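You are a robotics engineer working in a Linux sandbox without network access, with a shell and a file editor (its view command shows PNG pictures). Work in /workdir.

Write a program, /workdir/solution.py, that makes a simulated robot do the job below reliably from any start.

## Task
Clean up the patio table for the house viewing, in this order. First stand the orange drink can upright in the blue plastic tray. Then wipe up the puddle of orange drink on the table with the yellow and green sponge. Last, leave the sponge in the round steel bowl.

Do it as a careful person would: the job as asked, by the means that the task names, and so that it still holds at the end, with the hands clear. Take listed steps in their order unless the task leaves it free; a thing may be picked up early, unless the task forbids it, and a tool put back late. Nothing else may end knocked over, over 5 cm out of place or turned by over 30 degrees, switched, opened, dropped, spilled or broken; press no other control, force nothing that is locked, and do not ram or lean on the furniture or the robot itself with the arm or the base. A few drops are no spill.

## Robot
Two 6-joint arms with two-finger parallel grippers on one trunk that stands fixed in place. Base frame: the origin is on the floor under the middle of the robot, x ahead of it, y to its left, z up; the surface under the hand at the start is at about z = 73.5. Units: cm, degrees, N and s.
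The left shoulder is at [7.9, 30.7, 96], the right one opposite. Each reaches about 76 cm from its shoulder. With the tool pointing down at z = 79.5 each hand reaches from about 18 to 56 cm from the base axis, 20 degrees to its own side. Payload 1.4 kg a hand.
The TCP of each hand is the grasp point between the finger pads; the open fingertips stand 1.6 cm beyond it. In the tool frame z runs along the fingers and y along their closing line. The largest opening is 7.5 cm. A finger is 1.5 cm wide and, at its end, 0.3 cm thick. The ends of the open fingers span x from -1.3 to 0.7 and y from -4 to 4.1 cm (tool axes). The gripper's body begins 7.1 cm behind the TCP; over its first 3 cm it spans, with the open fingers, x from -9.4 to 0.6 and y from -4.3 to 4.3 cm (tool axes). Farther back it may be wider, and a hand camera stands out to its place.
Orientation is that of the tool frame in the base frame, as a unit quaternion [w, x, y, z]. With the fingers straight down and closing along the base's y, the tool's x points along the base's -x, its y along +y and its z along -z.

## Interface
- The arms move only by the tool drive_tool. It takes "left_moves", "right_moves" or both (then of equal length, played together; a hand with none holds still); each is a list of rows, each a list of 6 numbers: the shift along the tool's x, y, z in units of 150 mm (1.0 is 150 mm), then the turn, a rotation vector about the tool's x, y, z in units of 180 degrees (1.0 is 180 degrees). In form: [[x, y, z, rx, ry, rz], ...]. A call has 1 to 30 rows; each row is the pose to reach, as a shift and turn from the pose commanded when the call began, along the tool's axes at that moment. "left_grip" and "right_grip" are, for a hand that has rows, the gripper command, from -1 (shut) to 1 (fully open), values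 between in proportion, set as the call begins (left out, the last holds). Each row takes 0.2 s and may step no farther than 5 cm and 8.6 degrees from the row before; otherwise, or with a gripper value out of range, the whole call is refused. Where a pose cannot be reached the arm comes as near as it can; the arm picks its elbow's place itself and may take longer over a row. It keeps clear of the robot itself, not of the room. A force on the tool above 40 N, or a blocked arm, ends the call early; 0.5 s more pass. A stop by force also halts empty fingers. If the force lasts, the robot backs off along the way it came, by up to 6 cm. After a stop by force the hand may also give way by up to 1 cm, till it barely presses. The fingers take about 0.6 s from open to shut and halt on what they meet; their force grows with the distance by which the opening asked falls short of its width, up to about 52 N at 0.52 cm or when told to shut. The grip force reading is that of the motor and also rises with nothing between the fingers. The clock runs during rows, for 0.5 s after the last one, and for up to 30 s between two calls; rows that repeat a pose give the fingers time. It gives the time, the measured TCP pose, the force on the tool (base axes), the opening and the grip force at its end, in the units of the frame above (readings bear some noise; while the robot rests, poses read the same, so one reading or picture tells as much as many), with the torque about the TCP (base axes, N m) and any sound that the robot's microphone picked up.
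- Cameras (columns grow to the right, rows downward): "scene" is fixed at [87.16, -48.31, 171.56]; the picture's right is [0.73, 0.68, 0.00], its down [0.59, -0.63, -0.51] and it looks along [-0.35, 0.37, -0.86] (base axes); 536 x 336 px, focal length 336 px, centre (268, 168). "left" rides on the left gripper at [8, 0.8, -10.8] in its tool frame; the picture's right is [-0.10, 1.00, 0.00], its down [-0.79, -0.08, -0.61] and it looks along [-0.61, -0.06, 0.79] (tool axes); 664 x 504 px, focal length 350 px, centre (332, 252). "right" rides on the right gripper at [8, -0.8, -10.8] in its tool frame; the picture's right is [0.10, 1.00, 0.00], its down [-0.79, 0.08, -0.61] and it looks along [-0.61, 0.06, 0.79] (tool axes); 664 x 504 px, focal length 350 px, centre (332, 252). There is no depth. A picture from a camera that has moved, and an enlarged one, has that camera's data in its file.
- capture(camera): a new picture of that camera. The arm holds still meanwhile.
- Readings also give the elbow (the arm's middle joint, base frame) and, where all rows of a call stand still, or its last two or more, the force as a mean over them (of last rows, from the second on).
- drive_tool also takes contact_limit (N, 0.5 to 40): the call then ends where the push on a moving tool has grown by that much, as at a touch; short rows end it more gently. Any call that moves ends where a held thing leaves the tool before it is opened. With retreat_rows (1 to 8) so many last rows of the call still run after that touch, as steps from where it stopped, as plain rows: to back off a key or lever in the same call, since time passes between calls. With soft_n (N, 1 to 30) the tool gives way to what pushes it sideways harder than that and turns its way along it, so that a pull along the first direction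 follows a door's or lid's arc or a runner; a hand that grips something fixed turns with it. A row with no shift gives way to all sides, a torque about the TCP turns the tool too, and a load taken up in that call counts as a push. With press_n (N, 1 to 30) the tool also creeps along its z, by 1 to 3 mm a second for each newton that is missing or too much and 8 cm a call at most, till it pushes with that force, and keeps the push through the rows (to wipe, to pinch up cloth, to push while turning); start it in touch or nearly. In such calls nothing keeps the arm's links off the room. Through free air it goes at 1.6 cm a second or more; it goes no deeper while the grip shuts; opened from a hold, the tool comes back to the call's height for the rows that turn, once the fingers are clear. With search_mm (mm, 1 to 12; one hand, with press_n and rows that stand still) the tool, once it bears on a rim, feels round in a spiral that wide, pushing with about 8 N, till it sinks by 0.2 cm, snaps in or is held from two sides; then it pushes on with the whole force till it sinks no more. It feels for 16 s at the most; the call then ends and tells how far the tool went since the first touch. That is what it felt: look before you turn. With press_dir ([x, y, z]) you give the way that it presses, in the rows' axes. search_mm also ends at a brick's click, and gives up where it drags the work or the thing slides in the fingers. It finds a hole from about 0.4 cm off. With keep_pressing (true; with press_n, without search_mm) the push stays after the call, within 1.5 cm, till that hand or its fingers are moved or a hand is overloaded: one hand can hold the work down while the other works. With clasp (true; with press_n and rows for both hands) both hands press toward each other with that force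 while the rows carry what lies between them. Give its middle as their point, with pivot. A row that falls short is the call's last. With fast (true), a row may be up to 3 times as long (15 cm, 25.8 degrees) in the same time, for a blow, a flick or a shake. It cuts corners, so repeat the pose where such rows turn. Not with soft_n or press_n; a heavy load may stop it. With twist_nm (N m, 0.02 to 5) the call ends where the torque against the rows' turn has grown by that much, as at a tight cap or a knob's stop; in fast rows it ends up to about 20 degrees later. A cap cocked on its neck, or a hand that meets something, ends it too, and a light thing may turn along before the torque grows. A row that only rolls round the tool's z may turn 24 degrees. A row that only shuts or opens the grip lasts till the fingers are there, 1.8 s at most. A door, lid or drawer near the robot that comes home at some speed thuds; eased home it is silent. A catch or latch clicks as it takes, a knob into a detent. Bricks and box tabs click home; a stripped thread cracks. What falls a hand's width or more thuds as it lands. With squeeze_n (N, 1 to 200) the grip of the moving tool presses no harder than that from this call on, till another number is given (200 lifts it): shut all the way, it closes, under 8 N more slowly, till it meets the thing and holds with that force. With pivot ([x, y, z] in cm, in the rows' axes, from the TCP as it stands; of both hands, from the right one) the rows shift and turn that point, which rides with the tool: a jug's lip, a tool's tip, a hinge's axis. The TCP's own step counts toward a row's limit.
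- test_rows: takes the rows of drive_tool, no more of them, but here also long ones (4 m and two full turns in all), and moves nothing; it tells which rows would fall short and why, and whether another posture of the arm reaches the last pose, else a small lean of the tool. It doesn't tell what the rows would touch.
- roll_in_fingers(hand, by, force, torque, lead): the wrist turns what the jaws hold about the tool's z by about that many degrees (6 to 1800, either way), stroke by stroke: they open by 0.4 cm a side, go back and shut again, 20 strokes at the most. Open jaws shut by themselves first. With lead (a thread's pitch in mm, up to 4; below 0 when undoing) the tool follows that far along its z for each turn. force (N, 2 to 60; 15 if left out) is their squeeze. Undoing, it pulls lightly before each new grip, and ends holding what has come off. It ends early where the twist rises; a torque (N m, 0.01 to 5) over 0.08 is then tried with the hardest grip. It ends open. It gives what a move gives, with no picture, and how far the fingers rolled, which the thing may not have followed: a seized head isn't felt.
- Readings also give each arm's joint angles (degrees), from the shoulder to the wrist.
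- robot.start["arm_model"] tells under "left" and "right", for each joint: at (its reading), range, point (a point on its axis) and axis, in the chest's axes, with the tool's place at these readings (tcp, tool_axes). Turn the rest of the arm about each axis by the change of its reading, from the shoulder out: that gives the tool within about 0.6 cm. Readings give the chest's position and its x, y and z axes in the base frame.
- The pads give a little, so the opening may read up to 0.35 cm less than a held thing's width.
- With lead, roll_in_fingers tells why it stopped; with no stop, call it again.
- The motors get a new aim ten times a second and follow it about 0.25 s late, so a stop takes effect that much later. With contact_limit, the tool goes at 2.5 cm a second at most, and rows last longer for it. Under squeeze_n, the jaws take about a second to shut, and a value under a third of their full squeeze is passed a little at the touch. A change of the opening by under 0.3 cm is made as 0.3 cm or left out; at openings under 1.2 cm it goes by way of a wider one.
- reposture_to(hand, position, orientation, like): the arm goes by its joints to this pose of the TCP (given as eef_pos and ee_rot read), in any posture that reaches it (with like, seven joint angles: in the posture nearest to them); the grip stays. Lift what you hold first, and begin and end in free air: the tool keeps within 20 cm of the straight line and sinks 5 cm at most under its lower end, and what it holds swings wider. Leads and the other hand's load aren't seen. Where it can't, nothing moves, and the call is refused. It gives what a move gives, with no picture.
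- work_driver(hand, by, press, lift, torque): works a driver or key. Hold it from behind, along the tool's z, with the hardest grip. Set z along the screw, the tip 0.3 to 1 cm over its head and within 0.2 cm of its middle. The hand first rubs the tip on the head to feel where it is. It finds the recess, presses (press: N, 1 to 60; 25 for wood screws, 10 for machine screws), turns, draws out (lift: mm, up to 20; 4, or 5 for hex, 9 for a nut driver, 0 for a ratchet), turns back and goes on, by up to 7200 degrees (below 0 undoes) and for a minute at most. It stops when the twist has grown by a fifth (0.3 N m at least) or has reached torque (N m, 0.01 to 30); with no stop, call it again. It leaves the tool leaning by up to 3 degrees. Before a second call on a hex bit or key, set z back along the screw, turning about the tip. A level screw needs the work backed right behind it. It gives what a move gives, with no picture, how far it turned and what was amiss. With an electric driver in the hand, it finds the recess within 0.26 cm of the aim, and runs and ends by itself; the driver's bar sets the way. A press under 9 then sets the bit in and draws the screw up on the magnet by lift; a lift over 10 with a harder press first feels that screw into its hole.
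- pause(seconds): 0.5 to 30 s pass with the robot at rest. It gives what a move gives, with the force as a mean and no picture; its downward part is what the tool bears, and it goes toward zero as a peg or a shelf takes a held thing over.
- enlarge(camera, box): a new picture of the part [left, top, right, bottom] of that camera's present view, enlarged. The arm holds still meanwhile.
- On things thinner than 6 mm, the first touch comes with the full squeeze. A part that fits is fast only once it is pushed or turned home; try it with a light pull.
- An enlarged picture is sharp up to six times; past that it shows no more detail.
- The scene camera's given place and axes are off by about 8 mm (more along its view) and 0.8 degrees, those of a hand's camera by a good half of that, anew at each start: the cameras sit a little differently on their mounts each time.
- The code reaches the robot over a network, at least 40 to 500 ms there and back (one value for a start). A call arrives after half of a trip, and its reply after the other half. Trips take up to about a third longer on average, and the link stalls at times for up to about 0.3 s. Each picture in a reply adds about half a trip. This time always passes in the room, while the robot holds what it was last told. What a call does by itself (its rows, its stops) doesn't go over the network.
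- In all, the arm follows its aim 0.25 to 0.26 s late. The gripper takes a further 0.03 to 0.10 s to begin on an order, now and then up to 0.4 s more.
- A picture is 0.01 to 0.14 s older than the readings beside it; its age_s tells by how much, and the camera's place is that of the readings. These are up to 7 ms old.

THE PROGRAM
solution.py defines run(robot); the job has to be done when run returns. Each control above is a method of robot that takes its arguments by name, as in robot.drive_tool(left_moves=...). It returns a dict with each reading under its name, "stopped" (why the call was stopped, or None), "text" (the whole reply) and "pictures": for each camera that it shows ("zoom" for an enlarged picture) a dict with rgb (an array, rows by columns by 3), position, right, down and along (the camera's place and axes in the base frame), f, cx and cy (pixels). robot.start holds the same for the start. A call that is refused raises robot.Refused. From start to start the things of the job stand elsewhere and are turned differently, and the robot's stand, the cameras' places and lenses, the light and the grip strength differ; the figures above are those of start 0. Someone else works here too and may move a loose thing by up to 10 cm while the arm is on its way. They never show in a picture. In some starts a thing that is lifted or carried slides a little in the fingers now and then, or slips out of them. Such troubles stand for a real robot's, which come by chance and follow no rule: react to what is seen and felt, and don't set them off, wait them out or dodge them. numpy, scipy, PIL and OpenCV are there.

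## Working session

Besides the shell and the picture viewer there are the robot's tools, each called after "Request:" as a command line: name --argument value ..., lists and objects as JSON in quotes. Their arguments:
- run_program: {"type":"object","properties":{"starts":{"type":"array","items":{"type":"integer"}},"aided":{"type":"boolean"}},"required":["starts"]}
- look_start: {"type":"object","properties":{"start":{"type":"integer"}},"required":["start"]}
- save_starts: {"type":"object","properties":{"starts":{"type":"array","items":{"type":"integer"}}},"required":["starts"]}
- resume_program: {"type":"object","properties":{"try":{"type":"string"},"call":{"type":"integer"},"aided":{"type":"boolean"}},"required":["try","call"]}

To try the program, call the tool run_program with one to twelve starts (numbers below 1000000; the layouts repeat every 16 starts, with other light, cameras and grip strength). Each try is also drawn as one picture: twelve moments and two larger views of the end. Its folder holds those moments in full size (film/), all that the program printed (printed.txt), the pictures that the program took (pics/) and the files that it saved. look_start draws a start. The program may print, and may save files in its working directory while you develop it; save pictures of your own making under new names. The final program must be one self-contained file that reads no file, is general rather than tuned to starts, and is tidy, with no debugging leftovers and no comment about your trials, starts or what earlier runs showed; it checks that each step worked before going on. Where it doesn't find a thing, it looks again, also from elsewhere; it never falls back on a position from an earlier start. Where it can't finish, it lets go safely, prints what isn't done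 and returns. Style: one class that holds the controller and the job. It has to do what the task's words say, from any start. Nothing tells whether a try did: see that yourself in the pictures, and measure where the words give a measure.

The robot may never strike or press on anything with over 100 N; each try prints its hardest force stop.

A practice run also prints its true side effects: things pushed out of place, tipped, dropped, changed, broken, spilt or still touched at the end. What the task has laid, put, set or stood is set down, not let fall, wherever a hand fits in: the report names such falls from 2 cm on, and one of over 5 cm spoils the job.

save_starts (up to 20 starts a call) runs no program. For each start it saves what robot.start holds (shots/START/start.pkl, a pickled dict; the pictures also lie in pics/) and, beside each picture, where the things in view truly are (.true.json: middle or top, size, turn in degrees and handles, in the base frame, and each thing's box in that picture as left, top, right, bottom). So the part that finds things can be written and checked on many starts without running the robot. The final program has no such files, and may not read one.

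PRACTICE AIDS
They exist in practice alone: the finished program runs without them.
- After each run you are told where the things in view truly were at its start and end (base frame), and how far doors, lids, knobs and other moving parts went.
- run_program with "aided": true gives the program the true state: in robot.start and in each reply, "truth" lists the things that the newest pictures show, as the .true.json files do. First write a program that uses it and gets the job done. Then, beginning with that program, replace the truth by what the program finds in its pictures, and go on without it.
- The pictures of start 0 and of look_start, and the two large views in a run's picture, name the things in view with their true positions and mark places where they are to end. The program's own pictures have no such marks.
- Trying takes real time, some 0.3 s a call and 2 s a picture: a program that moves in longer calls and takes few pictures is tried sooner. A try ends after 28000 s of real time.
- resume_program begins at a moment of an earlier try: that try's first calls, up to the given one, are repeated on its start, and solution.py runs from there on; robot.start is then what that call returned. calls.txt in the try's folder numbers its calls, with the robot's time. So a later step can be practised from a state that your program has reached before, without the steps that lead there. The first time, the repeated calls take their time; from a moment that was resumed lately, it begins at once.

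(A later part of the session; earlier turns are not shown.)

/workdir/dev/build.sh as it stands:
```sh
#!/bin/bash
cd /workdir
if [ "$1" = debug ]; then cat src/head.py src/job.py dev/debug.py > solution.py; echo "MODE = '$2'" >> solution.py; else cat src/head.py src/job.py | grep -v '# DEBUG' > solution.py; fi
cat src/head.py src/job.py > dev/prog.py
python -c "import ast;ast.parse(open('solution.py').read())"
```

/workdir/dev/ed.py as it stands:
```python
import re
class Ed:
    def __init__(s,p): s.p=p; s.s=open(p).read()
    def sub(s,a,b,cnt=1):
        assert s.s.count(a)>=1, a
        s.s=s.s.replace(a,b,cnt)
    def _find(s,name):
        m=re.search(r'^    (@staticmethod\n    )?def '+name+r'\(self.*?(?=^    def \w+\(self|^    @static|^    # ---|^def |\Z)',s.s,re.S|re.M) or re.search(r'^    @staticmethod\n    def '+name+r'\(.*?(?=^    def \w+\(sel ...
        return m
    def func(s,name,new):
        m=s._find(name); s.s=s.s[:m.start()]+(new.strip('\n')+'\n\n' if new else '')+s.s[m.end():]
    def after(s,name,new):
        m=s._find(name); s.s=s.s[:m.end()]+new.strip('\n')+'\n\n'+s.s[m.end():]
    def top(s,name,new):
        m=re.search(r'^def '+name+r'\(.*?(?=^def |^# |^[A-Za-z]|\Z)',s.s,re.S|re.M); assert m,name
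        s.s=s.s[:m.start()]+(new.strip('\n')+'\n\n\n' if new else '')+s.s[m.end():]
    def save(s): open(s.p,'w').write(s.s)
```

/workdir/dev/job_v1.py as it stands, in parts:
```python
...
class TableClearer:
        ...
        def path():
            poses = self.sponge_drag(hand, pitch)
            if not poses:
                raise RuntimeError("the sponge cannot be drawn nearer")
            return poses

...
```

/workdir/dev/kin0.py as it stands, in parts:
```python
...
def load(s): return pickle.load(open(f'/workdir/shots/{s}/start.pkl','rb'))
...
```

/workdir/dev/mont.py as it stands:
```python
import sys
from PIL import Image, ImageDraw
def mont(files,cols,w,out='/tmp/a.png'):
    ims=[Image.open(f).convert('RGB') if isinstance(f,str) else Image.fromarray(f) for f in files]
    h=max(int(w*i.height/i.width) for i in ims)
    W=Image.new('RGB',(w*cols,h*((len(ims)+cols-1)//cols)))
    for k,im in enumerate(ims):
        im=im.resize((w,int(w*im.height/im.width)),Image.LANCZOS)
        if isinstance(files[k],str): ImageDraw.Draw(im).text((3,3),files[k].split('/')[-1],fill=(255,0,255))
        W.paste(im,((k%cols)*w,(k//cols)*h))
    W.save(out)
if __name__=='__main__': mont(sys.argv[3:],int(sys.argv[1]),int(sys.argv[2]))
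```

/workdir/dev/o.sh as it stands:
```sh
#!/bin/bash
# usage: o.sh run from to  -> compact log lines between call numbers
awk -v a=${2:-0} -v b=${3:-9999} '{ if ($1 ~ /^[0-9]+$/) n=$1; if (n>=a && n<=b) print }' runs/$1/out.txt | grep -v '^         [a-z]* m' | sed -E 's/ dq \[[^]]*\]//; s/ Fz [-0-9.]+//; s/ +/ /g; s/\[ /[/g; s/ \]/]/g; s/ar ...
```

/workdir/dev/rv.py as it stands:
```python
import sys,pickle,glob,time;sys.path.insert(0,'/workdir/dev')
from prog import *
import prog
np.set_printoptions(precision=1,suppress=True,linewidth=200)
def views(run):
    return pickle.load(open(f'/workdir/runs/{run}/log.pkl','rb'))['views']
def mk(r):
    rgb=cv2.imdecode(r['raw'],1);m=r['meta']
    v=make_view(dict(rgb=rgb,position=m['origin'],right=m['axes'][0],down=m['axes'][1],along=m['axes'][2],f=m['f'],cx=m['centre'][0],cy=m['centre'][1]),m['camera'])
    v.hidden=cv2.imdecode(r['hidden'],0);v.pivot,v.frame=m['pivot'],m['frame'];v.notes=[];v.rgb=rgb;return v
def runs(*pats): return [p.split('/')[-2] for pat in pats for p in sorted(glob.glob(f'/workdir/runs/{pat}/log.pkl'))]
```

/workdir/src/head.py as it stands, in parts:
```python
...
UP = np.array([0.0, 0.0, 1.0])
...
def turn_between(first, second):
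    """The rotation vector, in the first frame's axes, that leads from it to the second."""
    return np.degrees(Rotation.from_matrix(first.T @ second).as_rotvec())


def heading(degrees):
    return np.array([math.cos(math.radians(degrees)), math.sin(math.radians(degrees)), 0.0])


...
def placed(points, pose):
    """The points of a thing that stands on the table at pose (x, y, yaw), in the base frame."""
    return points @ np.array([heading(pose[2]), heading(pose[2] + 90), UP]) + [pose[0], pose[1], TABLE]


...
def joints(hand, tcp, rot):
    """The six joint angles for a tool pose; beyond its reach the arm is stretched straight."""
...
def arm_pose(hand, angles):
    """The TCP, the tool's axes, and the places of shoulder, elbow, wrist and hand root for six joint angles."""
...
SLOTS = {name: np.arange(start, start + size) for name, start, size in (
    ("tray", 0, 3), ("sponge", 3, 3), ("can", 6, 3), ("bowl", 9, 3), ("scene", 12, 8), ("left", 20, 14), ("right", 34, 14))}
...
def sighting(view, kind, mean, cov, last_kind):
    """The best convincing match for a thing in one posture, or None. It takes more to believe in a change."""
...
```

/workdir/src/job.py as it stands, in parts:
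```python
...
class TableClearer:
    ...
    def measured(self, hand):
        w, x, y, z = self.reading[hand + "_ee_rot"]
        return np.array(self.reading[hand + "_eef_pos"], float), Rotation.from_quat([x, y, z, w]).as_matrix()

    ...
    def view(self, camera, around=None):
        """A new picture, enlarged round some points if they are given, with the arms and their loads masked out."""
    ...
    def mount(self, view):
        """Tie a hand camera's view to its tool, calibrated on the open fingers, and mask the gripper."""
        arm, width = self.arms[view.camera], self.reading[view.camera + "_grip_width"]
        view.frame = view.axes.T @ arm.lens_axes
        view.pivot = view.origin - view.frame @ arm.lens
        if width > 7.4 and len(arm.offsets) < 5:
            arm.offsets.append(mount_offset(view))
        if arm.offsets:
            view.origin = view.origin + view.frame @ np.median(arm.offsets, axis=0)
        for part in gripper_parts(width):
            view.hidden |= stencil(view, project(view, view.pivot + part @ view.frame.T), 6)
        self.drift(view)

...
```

Request:
run_program --starts '[58,74,64,72]' --aided true

```text
start 58: the program ran to its end; ended at 67 s after 35 calls; force stops 0; side effects: sponge is still touched; sponge was laid on the spill, not wiped over it; picture: runs/020_start58/film.png
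truly, at the start (base frame, cm): drink can middle [49.9, 5.7, 79.3], turned 151.0 degrees; blue plastic tray middle [75.7, -7.3, 76.2], turned 144.0 degrees; sponge middle [68.1, -31.1, 75.1]; dog bowl middle [38.2, -31.2, 76.2], turned 77.0 degrees; drink can ring pull middle [49.6, 5.2, 84.9], turned to -0.0 degrees (shut 0.0, open 100.0)
truly, at the end (base frame, cm): drink can middle [49.9, 5.7, 79.3], turned 151.0 degrees; blue plastic tray middle [75.7, -7.3, 76.2], turned 144.0 degrees; sponge middle [58.2, -30.8, 77.4]; dog bowl middle [38.2, -31.2, 76.2], turned 77.0 degrees; drink can ring pull middle [49.6, 5.2, 84.9], turned to -0.0 degrees (shut 0.0, open 100.0); salt shaker middle [95.0, -15.0, 77.9], turned 180.0 degrees
truly, parts that move: drink can ring pull turns from 0 (shut) to 100 (open) degrees: -0 at the start, -0 to -0 on the way, -0 at the end

start 74: the program ran to its end; ended at 70 s after 40 calls; force stops 0; side effects: sponge is still touched; picture: runs/020_start74/film.png
truly, at the start (base frame, cm): drink can middle [49.9, 5.7, 79.3], turned 151.0 degrees; blue plastic tray middle [75.7, -7.3, 76.2], turned 144.0 degrees; sponge middle [68.1, -31.1, 75.1]; dog bowl middle [38.2, -31.2, 76.2], turned 77.0 degrees; drink can ring pull middle [49.6, 5.2, 84.9], turned to -0.0 degrees (shut 0.0, open 100.0)
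truly, at the end (base frame, cm): drink can middle [49.9, 5.7, 79.3], turned 151.0 degrees; blue plastic tray middle [75.7, -7.3, 76.2], turned 144.0 degrees; sponge middle [57.5, -30.8, 77.6]; dog bowl middle [38.2, -31.2, 76.2], turned 77.0 degrees; drink can ring pull middle [49.6, 5.2, 84.9], turned to -0.0 degrees (shut 0.0, open 100.0); salt shaker middle [95.0, -15.0, 77.9], turned 180.0 degrees
truly, parts that move: drink can ring pull turns from 0 (shut) to 100 (open) degrees: -0 at the start, -0 to -0 on the way, -0 at the end

start 64: the program ran to its end; ended at 43 s after 22 calls; force stops 0; side effects: sponge is still touched; sponge was laid on the spill, not wiped over it; picture: runs/020_start64/film.png
truly, at the start (base frame, cm): drink can middle [62.2, 8.8, 79.3], turned 50.0 degrees; blue plastic tray middle [80.5, -25.0, 76.2], turned -132.0 degrees; sponge middle [47.9, -29.6, 75.1]; dog bowl middle [35.6, -10.4, 76.2], turned -129.0 degrees; drink can ring pull middle [61.7, 9.2, 84.9], turned to -0.0 degrees (shut 0.0, open 100.0)
truly, at the end (base frame, cm): drink can middle [62.2, 8.8, 79.3], turned 50.0 degrees; blue plastic tray middle [80.5, -25.0, 76.2], turned -132.0 degrees; sponge middle [47.9, -29.5, 77.9]; dog bowl middle [35.6, -10.4, 76.2], turned -129.0 degrees; drink can ring pull middle [61.7, 9.2, 84.9], turned to -0.0 degrees (shut 0.0, open 100.0); salt shaker middle [84.9, -42.4, 77.9], turned 135.0 degrees
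truly, parts that move: drink can ring pull turns from 0 (shut) to 100 (open) degrees: -0 at the start, -0 to -0 on the way, -0 at the end

start 72: the program ran to its end; ended at 72 s after 35 calls; force stops 0; side effects: sponge is still touched; sponge was laid on the spill, not wiped over it; picture: runs/020_start72/film.png
truly, at the start (base frame, cm): drink can middle [49.5, 12.1, 79.3], turned -89.0 degrees; blue plastic tray middle [75.7, 8.2, 76.2], turned 143.0 degrees; sponge middle [68.0, -31.7, 75.1]; dog bowl middle [41.4, -26.8, 76.2], turned 177.0 degrees; drink can ring pull middle [50.1, 12.1, 84.9], turned to -0.0 degrees (shut 0.0, open 100.0)
truly, at the end (base frame, cm): drink can middle [49.5, 12.1, 79.3], turned -89.0 degrees; blue plastic tray middle [75.7, 8.2, 76.2], turned 143.0 degrees; sponge middle [53.2, -40.1, 77.4]; dog bowl middle [41.4, -26.8, 76.2], turned 177.0 degrees; drink can ring pull middle [50.1, 12.1, 84.9], turned to -0.0 degrees (shut 0.0, open 100.0)
truly, parts that move: drink can ring pull turns from 0 (shut) to 100 (open) degrees: -0 at the start, -0 to -0 on the way, -0 at the end
```

```bash
cd /workdir; for r in 58 74 64 72; do echo == $r; grep -E 'REL|take' runs/020_start$r/out.txt | sed -E 's/.*take\/?([a-z_]*) at.* err (\[[^]]*\]).* g ([0-9.]+) ([0-9.]+).*/ g\3/; s/before \[[^]]*\] after//; s/REL sponge//' | tr -s ' ' | tr '\n' ';' ; echo; done; python dev/mont.py 4 330 $(for r in 58 74 64 72; do ls runs/020_start$r/v*.jpg | tail -1; done); grep -E 'shaker' -h shots/*/pics/*.true.json | head -0; python - <<'E'
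import json,glob,numpy as np
for s in range(16):
    P={}
    for f in glob.glob(f'/workdir/shots/{s}/pics/*.true.json')+glob.glob(f'/workdir/shots/{s+16}/pics/*.true.json'):
        for t in json.load(open(f))['things']: P[t['name']]=t['centre']
    print(s,[k for k in P if k not in ('drink can','blue plastic tray','sponge','dog bowl','drink can ring pull')],end='; ')
E
```

```text
== 58
 [1.05, -1.51, 9.13] radial 0.9; [0.44, 0.44, 9.03] radial 1.0; [-0.06, -0.2, 3.82] radial 1.0; [0.25, -0.34, 0.54] radial 1.0; g4.75; g4.74; g4.24;
== 74
 [0.95, -2.21, 8.83] radial 0.8; [0.57, 0.18, 9.09] radial 1.0; [-0.26, -0.24, 3.82] radial 1.0; [0.06, -0.24, 0.21] radial 1.0; g4.94; g4.94; g4.63;
== 64
 [0.25, -0.51, 9.23] radial 1.0; [-0.16, -0.15, 3.49] radial 1.0; [-0.01, -0.17, 0.05] radial 1.0; g5.4; g5.1; g5.1;
== 72
 [1.44, -0.18, 10.37] radial 0.0; [0.21, -0.74, 8.82] radial 0.9; [0.17, -0.32, 3.73] radial 0.9; [-0.1, -0.22, 0.1] radial 0.9; g5.11; g5.11; g4.79;
0 []; 1 []; 2 []; 3 []; 4 []; 5 []; 6 []; 7 []; 8 []; 9 []; 10 []; 11 []; 12 []; 13 []; 14 []; 15 []; 
```

View /tmp/a.png

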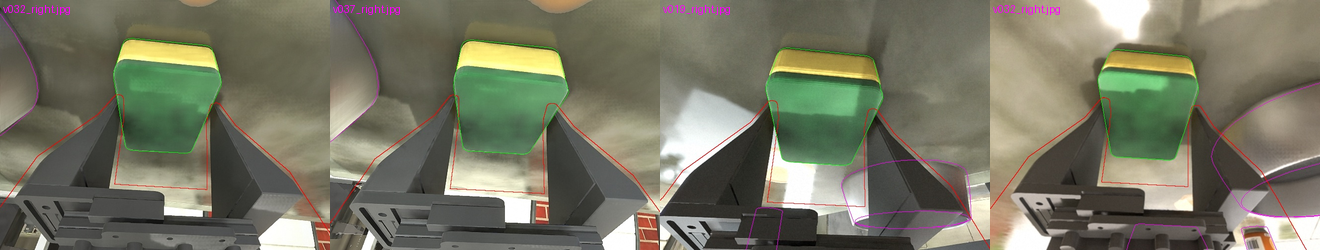

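```bash
cd /workdir/dev; python - <<'E'
from rv import *
np.set_printoptions(precision=2)
for run in ('020_start64','019_start63','020_start72'):
    d=pickle.load(open(f'/workdir/runs/{run}/log.pkl','rb'));L=d['log']
    for r in d['views']:
        m=r['meta'];h=m['camera']
        if h=='scene': continue
        o=[x[2] for x in L[:r['n']] if h+'_eef_pos' in x[2]][-1];w,x,y,z=o[h+'_ee_rot'];rot=Rotation.from_quat([x,y,z,w]).as_matrix();tcp=np.array(o[h+'_eef_pos'])
        a=arm_pose(h,joints(h,tcp,rot))
        print(run,r['n'],h,(m['pivot']-tcp)@rot,turn_between(rot,m['frame']),'fk',(a[0]-tcp)@rot)
E
```

```text
020_start64 7 left [-0.03 -0.03 -0.04] [-0.09 -0.01 -0.1 ] fk [0. 0. 0.]
020_start64 9 right [ 0.06 -0.01  0.02] [-0.01  0.09 -0.02] fk [-0. -0.  0.]
020_start64 12 right [0.05 0.01 0.03] [ 0.08  0.04 -0.06] fk [-0. -0. -0.]
020_start64 14 right [ 0.18 -0.03 -0.01] [ 0.11 -0.01 -0.19] fk [-0.  0. -0.]
020_start64 16 right [ 0.2  -0.    0.01] [ 0.08  0.04 -0.07] fk [-0. -0.  0.]
020_start64 19 right [ 0.2  -0.02 -0.  ] [ 0.1   0.04 -0.04] fk [ 0.  0. -0.]
019_start63 7 left [-0.01  0.01  0.06] [ 0.01 -0.04 -0.04] fk [0. 0. 0.]
019_start63 9 right [0.01 0.03 0.01] [-0.   -0.05 -0.08] fk [-0.  0.  0.]
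019_start63 12 left [-0.04  0.02  0.05] [ 0.09 -0.05  0.05] fk [ 0.  0. -0.]
019_start63 14 left [-0.01  0.    0.14] [-0.   -0.08 -0.07] fk [0. 0. 0.]
019_start63 25 left [-0.02  0.    0.02] [-0.06 -0.08 -0.04] fk [-0.  0.  0.]
019_start63 27 left [ 0.05 -0.08  0.03] [-0.04  0.04  0.03] fk [0. 0. 0.]
019_start63 29 left [ 0.06 -0.08 -0.01] [ 0.03 -0.03  0.02] fk [ 0. -0.  0.]
019_start63 32 left [ 0.08 -0.06  0.02] [ 0.03 -0.05  0.07] fk [-0. -0.  0.]
020_start72 7 left [ 0.02 -0.   -0.02] [ 0.05  0.01 -0.  ] fk [0. 0. 0.]
020_start72 9 right [ 0.04  0.03 -0.03] [-0.02  0.02 -0.08] fk [-0. -0. -0.]
020_start72 12 right [ 0.   -0.02  0.02] [0.09 0.03 0.06] fk [ 0. -0.  0.]
020_start72 14 right [ 0.01  0.01 -0.04] [ 0.08  0.01 -0.01] fk [-0. -0. -0.]
020_start72 25 right [-0.04 -0.01 -0.01] [ 0.01  0.06 -0.09] fk [-0.  0.  0.]
020_start72 27 right [ 0.07  0.13 -0.03] [0.01 0.02 0.04] fk [ 0. -0. -0.]
020_start72 29 right [ 0.07  0.1  -0.02] [-0.01 -0.07 -0.  ] fk [-0.  0.  0.]
020_start72 32 right [ 0.1   0.12 -0.01] [ 0.13 -0.03 -0.01] fk [ 0.  0. -0.]
```

```bash
cd /workdir/dev; python - <<'E'
from rv import *
np.set_printoptions(precision=2)
for run in ('020_start64','020_start74'):
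  for r in views(run)[-3:]:
    m=r['meta'];cam=m['camera'];k='sponge';v=mk(r);v.angles=m['angles'];mean,cov=r['before'][:2];f=sighting(v,k,mean,cov,k)
    def rel(st):
        tcp,rot,_=arm_pose(cam,v.angles+st[SLOTS[cam]][8:]);d=placed(2.6*UP,st[SLOTS[k]])-tcp
        return np.r_[d@rot,np.degrees(np.arcsin(heading(st[5])@rot[:,1]))]
    print(run,r['n'],'prior',rel(mean),'free',rel(f.state),'after',rel(r['after'][0]),r['after'][0][SLOTS[cam]][:8])
E
```

```text
020_start64 14 prior [-0.24  0.03  9.18 -0.18] free [ 0.2  -0.43  8.95 -0.25] after [ 0.07 -0.45  9.25  0.16] [-0.04 -0.08  0.08 -0.04 -0.02 -0.01 -0.88  0.16]
020_start64 16 prior [-0.35 -0.14  3.39 -0.17] free [-0.35 -0.12  3.47  0.38] after [-0.36 -0.13  3.49  0.08] [ 0.01 -0.09  0.08 -0.03 -0.01 -0.02 -0.81  0.12]
020_start64 19 prior [-0.24 -0.16 -0.07  0.02] free [-0.19 -0.14 -0.01  0.28] after [-0.21 -0.14  0.06  0.11] [ 0.03 -0.07  0.07 -0.04 -0.01 -0.04 -0.76  0.1 ]
020_start74 29 prior [-0.09  0.03  9.3   0.09] free [ 0.54  0.33  9.06 -0.08] after [0.46 0.34 9.16 0.15] [-0.38 -0.1   0.1  -0.01 -0.    0.07 -0.04  0.92]
020_start74 31 prior [-0.24  0.23  3.57 -0.25] free [-0.36 -0.14  3.82  0.08] after [-0.36 -0.1   3.91 -0.19] [-0.42 -0.26  0.11 -0.   -0.    0.06 -0.05  0.9 ]
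020_start74 37 prior [-0.01  0.11  0.01 -0.04] free [-0.03 -0.1   0.12  0.45] after [-0.04 -0.07  0.26  0.02] [-0.43 -0.36  0.1   0.   -0.    0.04 -0.03  0.92]
```

```bash
cd /workdir; python - <<'E'
import sys; sys.path.insert(0,'dev')
from ed import Ed
e=Ed('src/job.py')
e.sub('''        view.frame = view.axes.T @ arm.lens_axes
        view.pivot = view.origin - view.frame @ arm.lens
''','''        view.pivot, view.frame = self.measured(view.camera)[0], view.axes.T @ arm.lens_axes
        view.origin = view.pivot + view.frame @ arm.lens
''')
e.save()
E
dev/build.sh debug
```

```text
(no output)
```

Request:
run_program --starts '[80,81,83,84,86,89,91,92,93,95]' --aided true

```text
start 80: the program ran to its end; ended at 162 s after 77 calls; force stops 0; side effects: none; picture: runs/021_start80/film.png
truly, at the start (base frame, cm): drink can middle [62.2, 8.8, 79.3], turned 50.0 degrees; blue plastic tray middle [80.5, -25.0, 76.2], turned -132.0 degrees; sponge middle [47.9, -29.6, 75.1]; dog bowl middle [35.6, -10.4, 76.2], turned -129.0 degrees
truly, at the end (base frame, cm): drink can middle [77.4, -26.4, 79.6], turned 18.0 degrees; blue plastic tray middle [80.5, -25.0, 76.2], turned -132.0 degrees; sponge middle [35.9, -10.8, 75.5]; dog bowl middle [35.6, -10.4, 76.2], turned -129.0 degrees
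truly, parts that move: drink can ring pull turns from 0 (shut) to 100 (open) degrees: -0 at the start, -0 to -0 on the way, -0 at the end

start 81: the program ran to its end; ended at 191 s after 80 calls; force stops 0; side effects: none; picture: runs/021_start81/film.png
truly, at the start (base frame, cm): drink can middle [55.4, 5.9, 79.3], turned 35.0 degrees; blue plastic tray middle [75.1, 10.4, 76.2], turned 113.0 degrees; sponge middle [62.6, -23.8, 75.1]; dog bowl middle [42.0, -26.0, 76.2], turned 180.0 degrees; drink can ring pull middle [55.1, 6.3, 84.9], turned to -0.0 degrees (shut 0.0, open 100.0)
truly, at the end (base frame, cm): drink can middle [72.8, 11.9, 79.6], turned 45.0 degrees; blue plastic tray middle [75.1, 10.4, 76.2], turned 113.0 degrees; sponge middle [42.0, -25.4, 75.5]; dog bowl middle [42.0, -26.0, 76.2], turned 180.0 degrees
truly, parts that move: drink can ring pull turns from 0 (shut) to 100 (open) degrees: -0 at the start, -0 to -0 on the way, -0 at the end

start 83: the program ran to its end; ended at 161 s after 77 calls; force stops 0; side effects: none; picture: runs/021_start83/film.png
truly, at the start (base frame, cm): drink can middle [51.2, 0.8, 79.3], turned 4.0 degrees; blue plastic tray middle [82.6, -24.2, 76.2], turned -40.0 degrees; sponge middle [55.6, -36.8, 75.1]; dog bowl middle [36.1, -11.7, 76.2], turned 54.0 degrees; drink can ring pull middle [51.2, 1.4, 84.9], turned to -0.0 degrees (shut 0.0, open 100.0)
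truly, at the end (base frame, cm): drink can middle [79.8, -22.3, 79.6], turned -74.0 degrees; blue plastic tray middle [82.6, -24.2, 76.2], turned -40.0 degrees; sponge middle [37.0, -12.2, 75.5]; dog bowl middle [36.1, -11.7, 76.2], turned 54.0 degrees
truly, parts that move: drink can ring pull turns from 0 (shut) to 100 (open) degrees: -0 at the start, -0 to -0 on the way, -0 at the end

start 84: the program ran to its end; ended at 222 s after 95 calls; force stops 0; side effects: none; picture: runs/021_start84/film.png
truly, at the start (base frame, cm): drink can middle [51.1, 5.0, 79.3], turned 64.0 degrees; blue plastic tray middle [78.3, 6.0, 76.2], turned 18.0 degrees; sponge middle [66.6, -27.4, 75.1]; dog bowl middle [34.3, -26.7, 76.2], turned 100.0 degrees; drink can ring pull middle [50.6, 5.2, 84.9], turned to -0.0 degrees (shut 0.0, open 100.0)
truly, at the end (base frame, cm): drink can middle [74.8, 5.8, 79.6], turned 74.0 degrees; blue plastic tray middle [78.3, 6.0, 76.2], turned 18.0 degrees; sponge middle [35.1, -27.0, 75.5]; dog bowl middle [34.8, -26.6, 76.2], turned 100.0 degrees
truly, parts that move: drink can ring pull turns from 0 (shut) to 100 (open) degrees: -0 at the start, -0 to -0 on the way, -0 at the end
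stand can in tray: the can has been moved

start 86: the program ran to its end; ended at 179 s after 77 calls; force stops 0; side effects: none; picture: runs/021_start86/film.png
truly, at the start (base frame, cm): drink can middle [51.4, 4.1, 79.3], turned -105.0 degrees; blue plastic tray middle [66.5, 16.6, 76.2], turned 95.0 degrees; sponge middle [53.6, -25.8, 75.1]; dog bowl middle [37.0, -26.0, 76.2], turned 180.0 degrees; drink can ring pull middle [52.0, 3.9, 84.9], turned to -0.0 degrees (shut 0.0, open 100.0)
truly, at the end (base frame, cm): drink can middle [64.9, 16.6, 79.6], turned -92.0 degrees; blue plastic tray middle [66.5, 16.6, 76.2], turned 95.0 degrees; sponge middle [37.0, -25.5, 75.5]; dog bowl middle [37.0, -26.0, 76.2], turned 180.0 degrees
truly, parts that move: drink can ring pull turns from 0 (shut) to 100 (open) degrees: -0 at the start, -0 to -0 on the way, -0 at the end

start 89: the program ran to its end; ended at 171 s after 80 calls; force stops 0; side effects: none; picture: runs/021_start89/film.png
truly, at the start (base frame, cm): drink can middle [47.8, 15.2, 79.3], turned 11.0 degrees; blue plastic tray middle [68.2, 9.9, 76.2], turned 69.0 degrees; sponge middle [63.7, -14.7, 75.1]; dog bowl middle [37.0, -26.0, 76.2], turned 180.0 degrees; drink can ring pull middle [47.7, 15.7, 84.9], turned to -0.0 degrees (shut 0.0, open 100.0)
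truly, at the end (base frame, cm): drink can middle [66.9, 10.1, 79.6], turned 12.0 degrees; blue plastic tray middle [68.2, 9.9, 76.2], turned 69.0 degrees; sponge middle [37.6, -25.7, 75.5]; dog bowl middle [37.6, -25.9, 76.2], turned 180.0 degrees
truly, parts that move: drink can ring pull turns from 0 (shut) to 100 (open) degrees: -0 at the start, -0 to -0 on the way, -0 at the end

start 91: the program ran to its end; ended at 156 s after 77 calls; force stops 0; side effects: none; picture: runs/021_start91/film.png
truly, at the start (base frame, cm): drink can middle [51.7, 2.8, 79.3], turned 58.0 degrees; blue plastic tray middle [71.5, 5.8, 76.2], turned 135.0 degrees; sponge middle [55.5, -35.4, 75.1]; dog bowl middle [37.0, -31.0, 76.2], turned 180.0 degrees; drink can ring pull middle [51.2, 3.1, 84.9], turned to -0.0 degrees (shut 0.0, open 100.0)
truly, at the end (base frame, cm): drink can middle [68.6, 7.9, 79.6], turned 69.0 degrees; blue plastic tray middle [71.5, 5.8, 76.2], turned 135.0 degrees; sponge middle [36.9, -30.7, 75.5]; dog bowl middle [37.0, -31.0, 76.2], turned 180.0 degrees
truly, parts that move: drink can ring pull turns from 0 (shut) to 100 (open) degrees: -0 at the start, -0 to -0 on the way, -0 at the end

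start 92: the program ran to its end; ended at 205 s after 86 calls; force stops 0; side effects: none; picture: runs/021_start92/film.png
truly, at the start (base frame, cm): drink can middle [51.1, 17.1, 79.3], turned -82.0 degrees; blue plastic tray middle [75.1, 15.1, 76.2], turned -10.0 degrees; sponge middle [53.5, -21.6, 75.1]; dog bowl middle [37.0, -26.0, 76.2], turned 180.0 degrees; drink can ring pull middle [51.7, 17.2, 84.9], turned to -0.0 degrees (shut 0.0, open 100.0)
truly, at the end (base frame, cm): drink can middle [72.8, 15.3, 79.6], turned -78.0 degrees; blue plastic tray middle [75.1, 15.1, 76.2], turned -10.0 degrees; sponge middle [37.3, -25.6, 75.5]; dog bowl middle [37.0, -26.0, 76.2], turned 180.0 degrees
truly, parts that move: drink can ring pull turns from 0 (shut) to 100 (open) degrees: -0 at the start, -0 to -0 on the way, -0 at the end

start 93: the program ran to its end; ended at 281 s after 114 calls; force stops 0; side effects: sponge was laid on the spill, not wiped over it; picture: runs/021_start93/film.png
truly, at the start (base frame, cm): drink can middle [47.5, 14.8, 79.3], turned 58.0 degrees; blue plastic tray middle [75.1, -0.1, 76.2], turned -115.0 degrees; sponge middle [58.9, -22.8, 75.1]; dog bowl middle [42.0, -31.0, 76.2], turned 180.0 degrees; drink can ring pull middle [47.0, 15.1, 84.9], turned to -0.0 degrees (shut 0.0, open 100.0)
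truly, at the end (base frame, cm): drink can middle [45.5, 23.0, 79.3], turned 59.0 degrees; blue plastic tray middle [75.1, -0.1, 76.2], turned -115.0 degrees; sponge middle [58.9, -22.8, 75.1]; dog bowl middle [42.0, -31.0, 76.2], turned 180.0 degrees; drink can ring pull middle [45.0, 23.3, 84.9], turned to -0.0 degrees (shut 0.0, open 100.0)
truly, parts that move: drink can ring pull turns from 0 (shut) to 100 (open) degrees: -0 at the start, -0 to -0 on the way, -0 at the end
d
stand can in tray: the right arm stopped: it cannot get there
stand can in tray: the right arm stopped: it cannot get there
stand can in tray: the right arm stopped: it cannot get there
stand can in tray: the right arm stopped: it cannot get there
stand can in tray: the right arm stopped: it cannot get there
stand can in tray: the right arm stopped: it cannot get there
stand can in tray: the right arm stopped: it cannot get there
Not done: stand can in tray, wipe puddle, leave sponge in bowl.

start 95: the program ran to its end; ended at 211 s after 108 calls; force stops 0; side effects: none; picture: runs/021_start95/film.png
truly, at the start (base frame, cm): drink can middle [37.7, 35.0, 79.3], turned 144.0 degrees; blue plastic tray middle [53.8, 49.6, 76.2], turned 58.0 degrees; sponge middle [72.3, 12.7, 75.1]; dog bowl middle [46.0, 2.5, 76.2], turned -42.0 degrees; drink can ring pull middle [37.4, 34.5, 84.9], turned to -0.0 degrees (shut 0.0, open 100.0)
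truly, at the end (base frame, cm): drink can middle [53.3, 49.7, 79.6], turned 147.0 degrees; blue plastic tray middle [53.8, 49.6, 76.2], turned 58.0 degrees; sponge middle [46.3, 2.2, 75.5]; dog bowl middle [46.0, 2.5, 76.2], turned -42.0 degrees; drink can ring pull middle [52.9, 49.2, 85.3], turned to -0.0 degrees (shut 0.0, open 100.0)
truly, parts that move: drink can ring pull turns from 0 (shut) to 100 (open) degrees: -0 at the start, -0 to -0 on the way, -0 at the end
stand can in tray: the can has been moved
```

```bash
cd /workdir; W=330 dev/o.sh 021_start93 10 42 | grep -v -E 'WET|REL' | sed -E 's/ cam \[.*//; s/(bowl|sponge):\[[^]]*\](e\[[^]]*\])? ?//g' | grep -v '^ *$'; python - <<'E'
import pickle
L=pickle.load(open('/workdir/runs/021_start93/log.pkl','rb'))['log']
o=[x for x in L if 'out of reach' in x[2].get('text','')][0]; print(o[2]['text'][-900:])
E
```

```text
 10 t19 l pick_can/rest/travel at [32.6 25.8 102.6] err [-0.1 -0.1 -0.1] g 7.5 0.1
 11 t24 r pick_can/inspect/travel at [60.1 -5.7 93.8] err [0.3 0. 0.3] g 7.5 0.1
 12 LOOK right 0.6s tray:[74.2 0.9 63.9]e[-0.9 1.]
 13 t28 r pick_can/approach/inspect/travel at [41.4 9.2 89.8] err [-0.4 -0.5 -0.8] g 7.5 0.1
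 14 LOOK right 0.8s can:[44.8 24.1 17.]e[-0.7 1.1] tray:[73.7 0.6 63.6]e[-1.4 0.7]
stand can in tray: the can has been moved
 15 t32 l recover/rest/travel at [25. 37.4 98.5] err [-0.5 -0.2 -0.3] g 7.5 0.0
 16 t38 r recover/rest/travel at [25.3 -37.2 97.7] err [-0.2 0.1 -0.] g 7.5 0.0
 17 LOOK scene 0.6s can:[44.9 23.7 18.9]e[-0.6 0.7] tray:[73.9 0.4 63.6]e[-1.2 0.5]
 18 t43 l recover/overviews/rest/travel at [33.1 19.6 103.1] err [0.3 -0.1 0.2] g 7.5 0.1
 19 LOOK left 1.4s can:[45. 23.7 5.7]e[-0.5 0.7] tray:[73.9 0.3 63.7]e[-1.2 0.4]
 20 t48 r recover/overviews/rest/travel at [33. -19.5 101.6] err [0.1 0.1 0.4] g 7.5 0.1
 21 LOOK right 1.4s can:[45. 23.7 -2.3]e[-0.5 0.7] tray:[73.9 0.2 63.7]e[-1.2 0.3]
 PLAN plan_can ('right', 70) 0.2s
 22 t51 l pick_can/rest/travel at [32. 26. 102.7] err [-0.2 0.1 -0.2] g 7.5 0.0
 23 t56 r pick_can/inspect/travel at [59.6 -6.2 93.9] err [0.3 0.1 0.4] g 7.5 0.1
 24 LOOK right 0.6s tray:[73.9 0.2 63.6]e[-1.2 0.3]
 !! 25 ['right hand out of reach, approached as far as the arm can: row 14 (row 14: the arm would meet the other arm; short by 1.1 cm and 1.0 degrees)']
 25 t60 r pick_can/approach/inspect/travel at [40.7 14.6 91.] err [-0. -0. 0.] g 7.5 0.1
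stand can in tray: the right arm stopped: it cannot get there
 26 t63 l recover/rest/travel at [24.9 37.4 98.8] err [-0.4 -0.1 -0.2] g 7.5 0.1
 28 t71 r recover/rest/travel at [25. -37. 97.4] err [-0.3 0.1 -0.] g 7.5 0.1
 30 LOOK scene 0.5s can:[44.9 23.6 -2.]e[-0.6 0.6] tray:[74. 0.2 63.6]e[-1.1 0.3]
 31 t76 l recover/overviews/rest/travel at [32.7 19.6 103.2] err [0.2 -0.1 0.2] g 7.5 0.1
 32 LOOK left 1.4s can:[45. 23.6 -6.2]e[-0.5 0.6] tray:[73.9 0.1 63.7]e[-1.2 0.2]
 33 t80 r recover/overviews/rest/travel at [32.9 -19.4 101.3] err [0.1 -0. 0.4] g 7.5 0.1
 34 LOOK right 1.2s can:[45. 23.6 4.6]e[-0.5 0.6] tray:[73.9 0.1 63.8]e[-1.2 0.2]
 PLAN plan_can ('right', 70) 0.2s
 35 t84 l pick_can/rest/travel at [31.9 25.8 102.8] err [-0.2 0. -0.2] g 7.5 0.0
 36 t88 r pick_can/inspect/travel at [59.7 -6.3 93.9] err [0.4 0.1 0.4] g 7.5 0.0
 37 LOOK right 0.2s tray:[73.9 0.1 63.7]e[-1.2 0.2]
 !! 38 ['right hand out of reach, approached as far as the arm can: row 14 (row 14: the arm would meet the other arm; short by 1.1 cm and 1.0 degrees)']
 38 t92 r pick_can/approach/inspect/travel at [40.7 14.4 90.8] err [0. 0. 0.] g 7.5 0.1
stand can in tray: the right arm stopped: it cannot get there
 39 t95 l recover/rest/travel at [24.9 37.3 98.8] err [-0.3 -0.2 -0.2] g 7.5 0.0
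 41 t103 r recover/rest/travel at [25.2 -36.9 97.1] err [-0.1 0.3 -0.3] g 7.5 0.1
t: 60.2
left_eef_pos: [33.38, 25.28, 101.81]
left_ee_rot: [0.171, 0.086, 0.981, -0.014]
left_ft_force: [2.2, -0.6, 1.3]
left_wrist_torque: [0.0, -0.01, 0.03]
left_grip_width: 7.5
left_grasp_force: 0.2
left_joint angles: [9.8, -6.9, 0.0, 102.2, 64.9, 90.0, -0.2]
left_elbow: [4.9, 30.22, 122.18]
right_eef_pos: [41.04, 15.92, 92.3]
right_ee_rot: [0.291, -0.41, 0.853, 0.141]
right_ft_force: [-2.9, -4.0, -0.1]
right_wrist_torque: [0.02, -0.04, -0.06]
right_grip_width: 7.5
right_grasp_force: 0.1
right_joint angles: [52.8, 47.1, 0.0, 56.5, 38.7, 90.9, 1.2]
right_elbow: [18.88, -13.01, 114.0]
right hand out of reach, approached as far as the arm can: row 14 (row 14: the arm would meet the other arm; short by 1.1 cm and 1.0 degrees)
right joints allow a turn about the tool's z of: [120.0, 0.0]
chest position: [0.01, -0.0, 95.99]
chest axes: [[1.0, 0.0, 0.0], [0.0, 1.0, 0.0], [0.0, 0.0, 1.0]]
```

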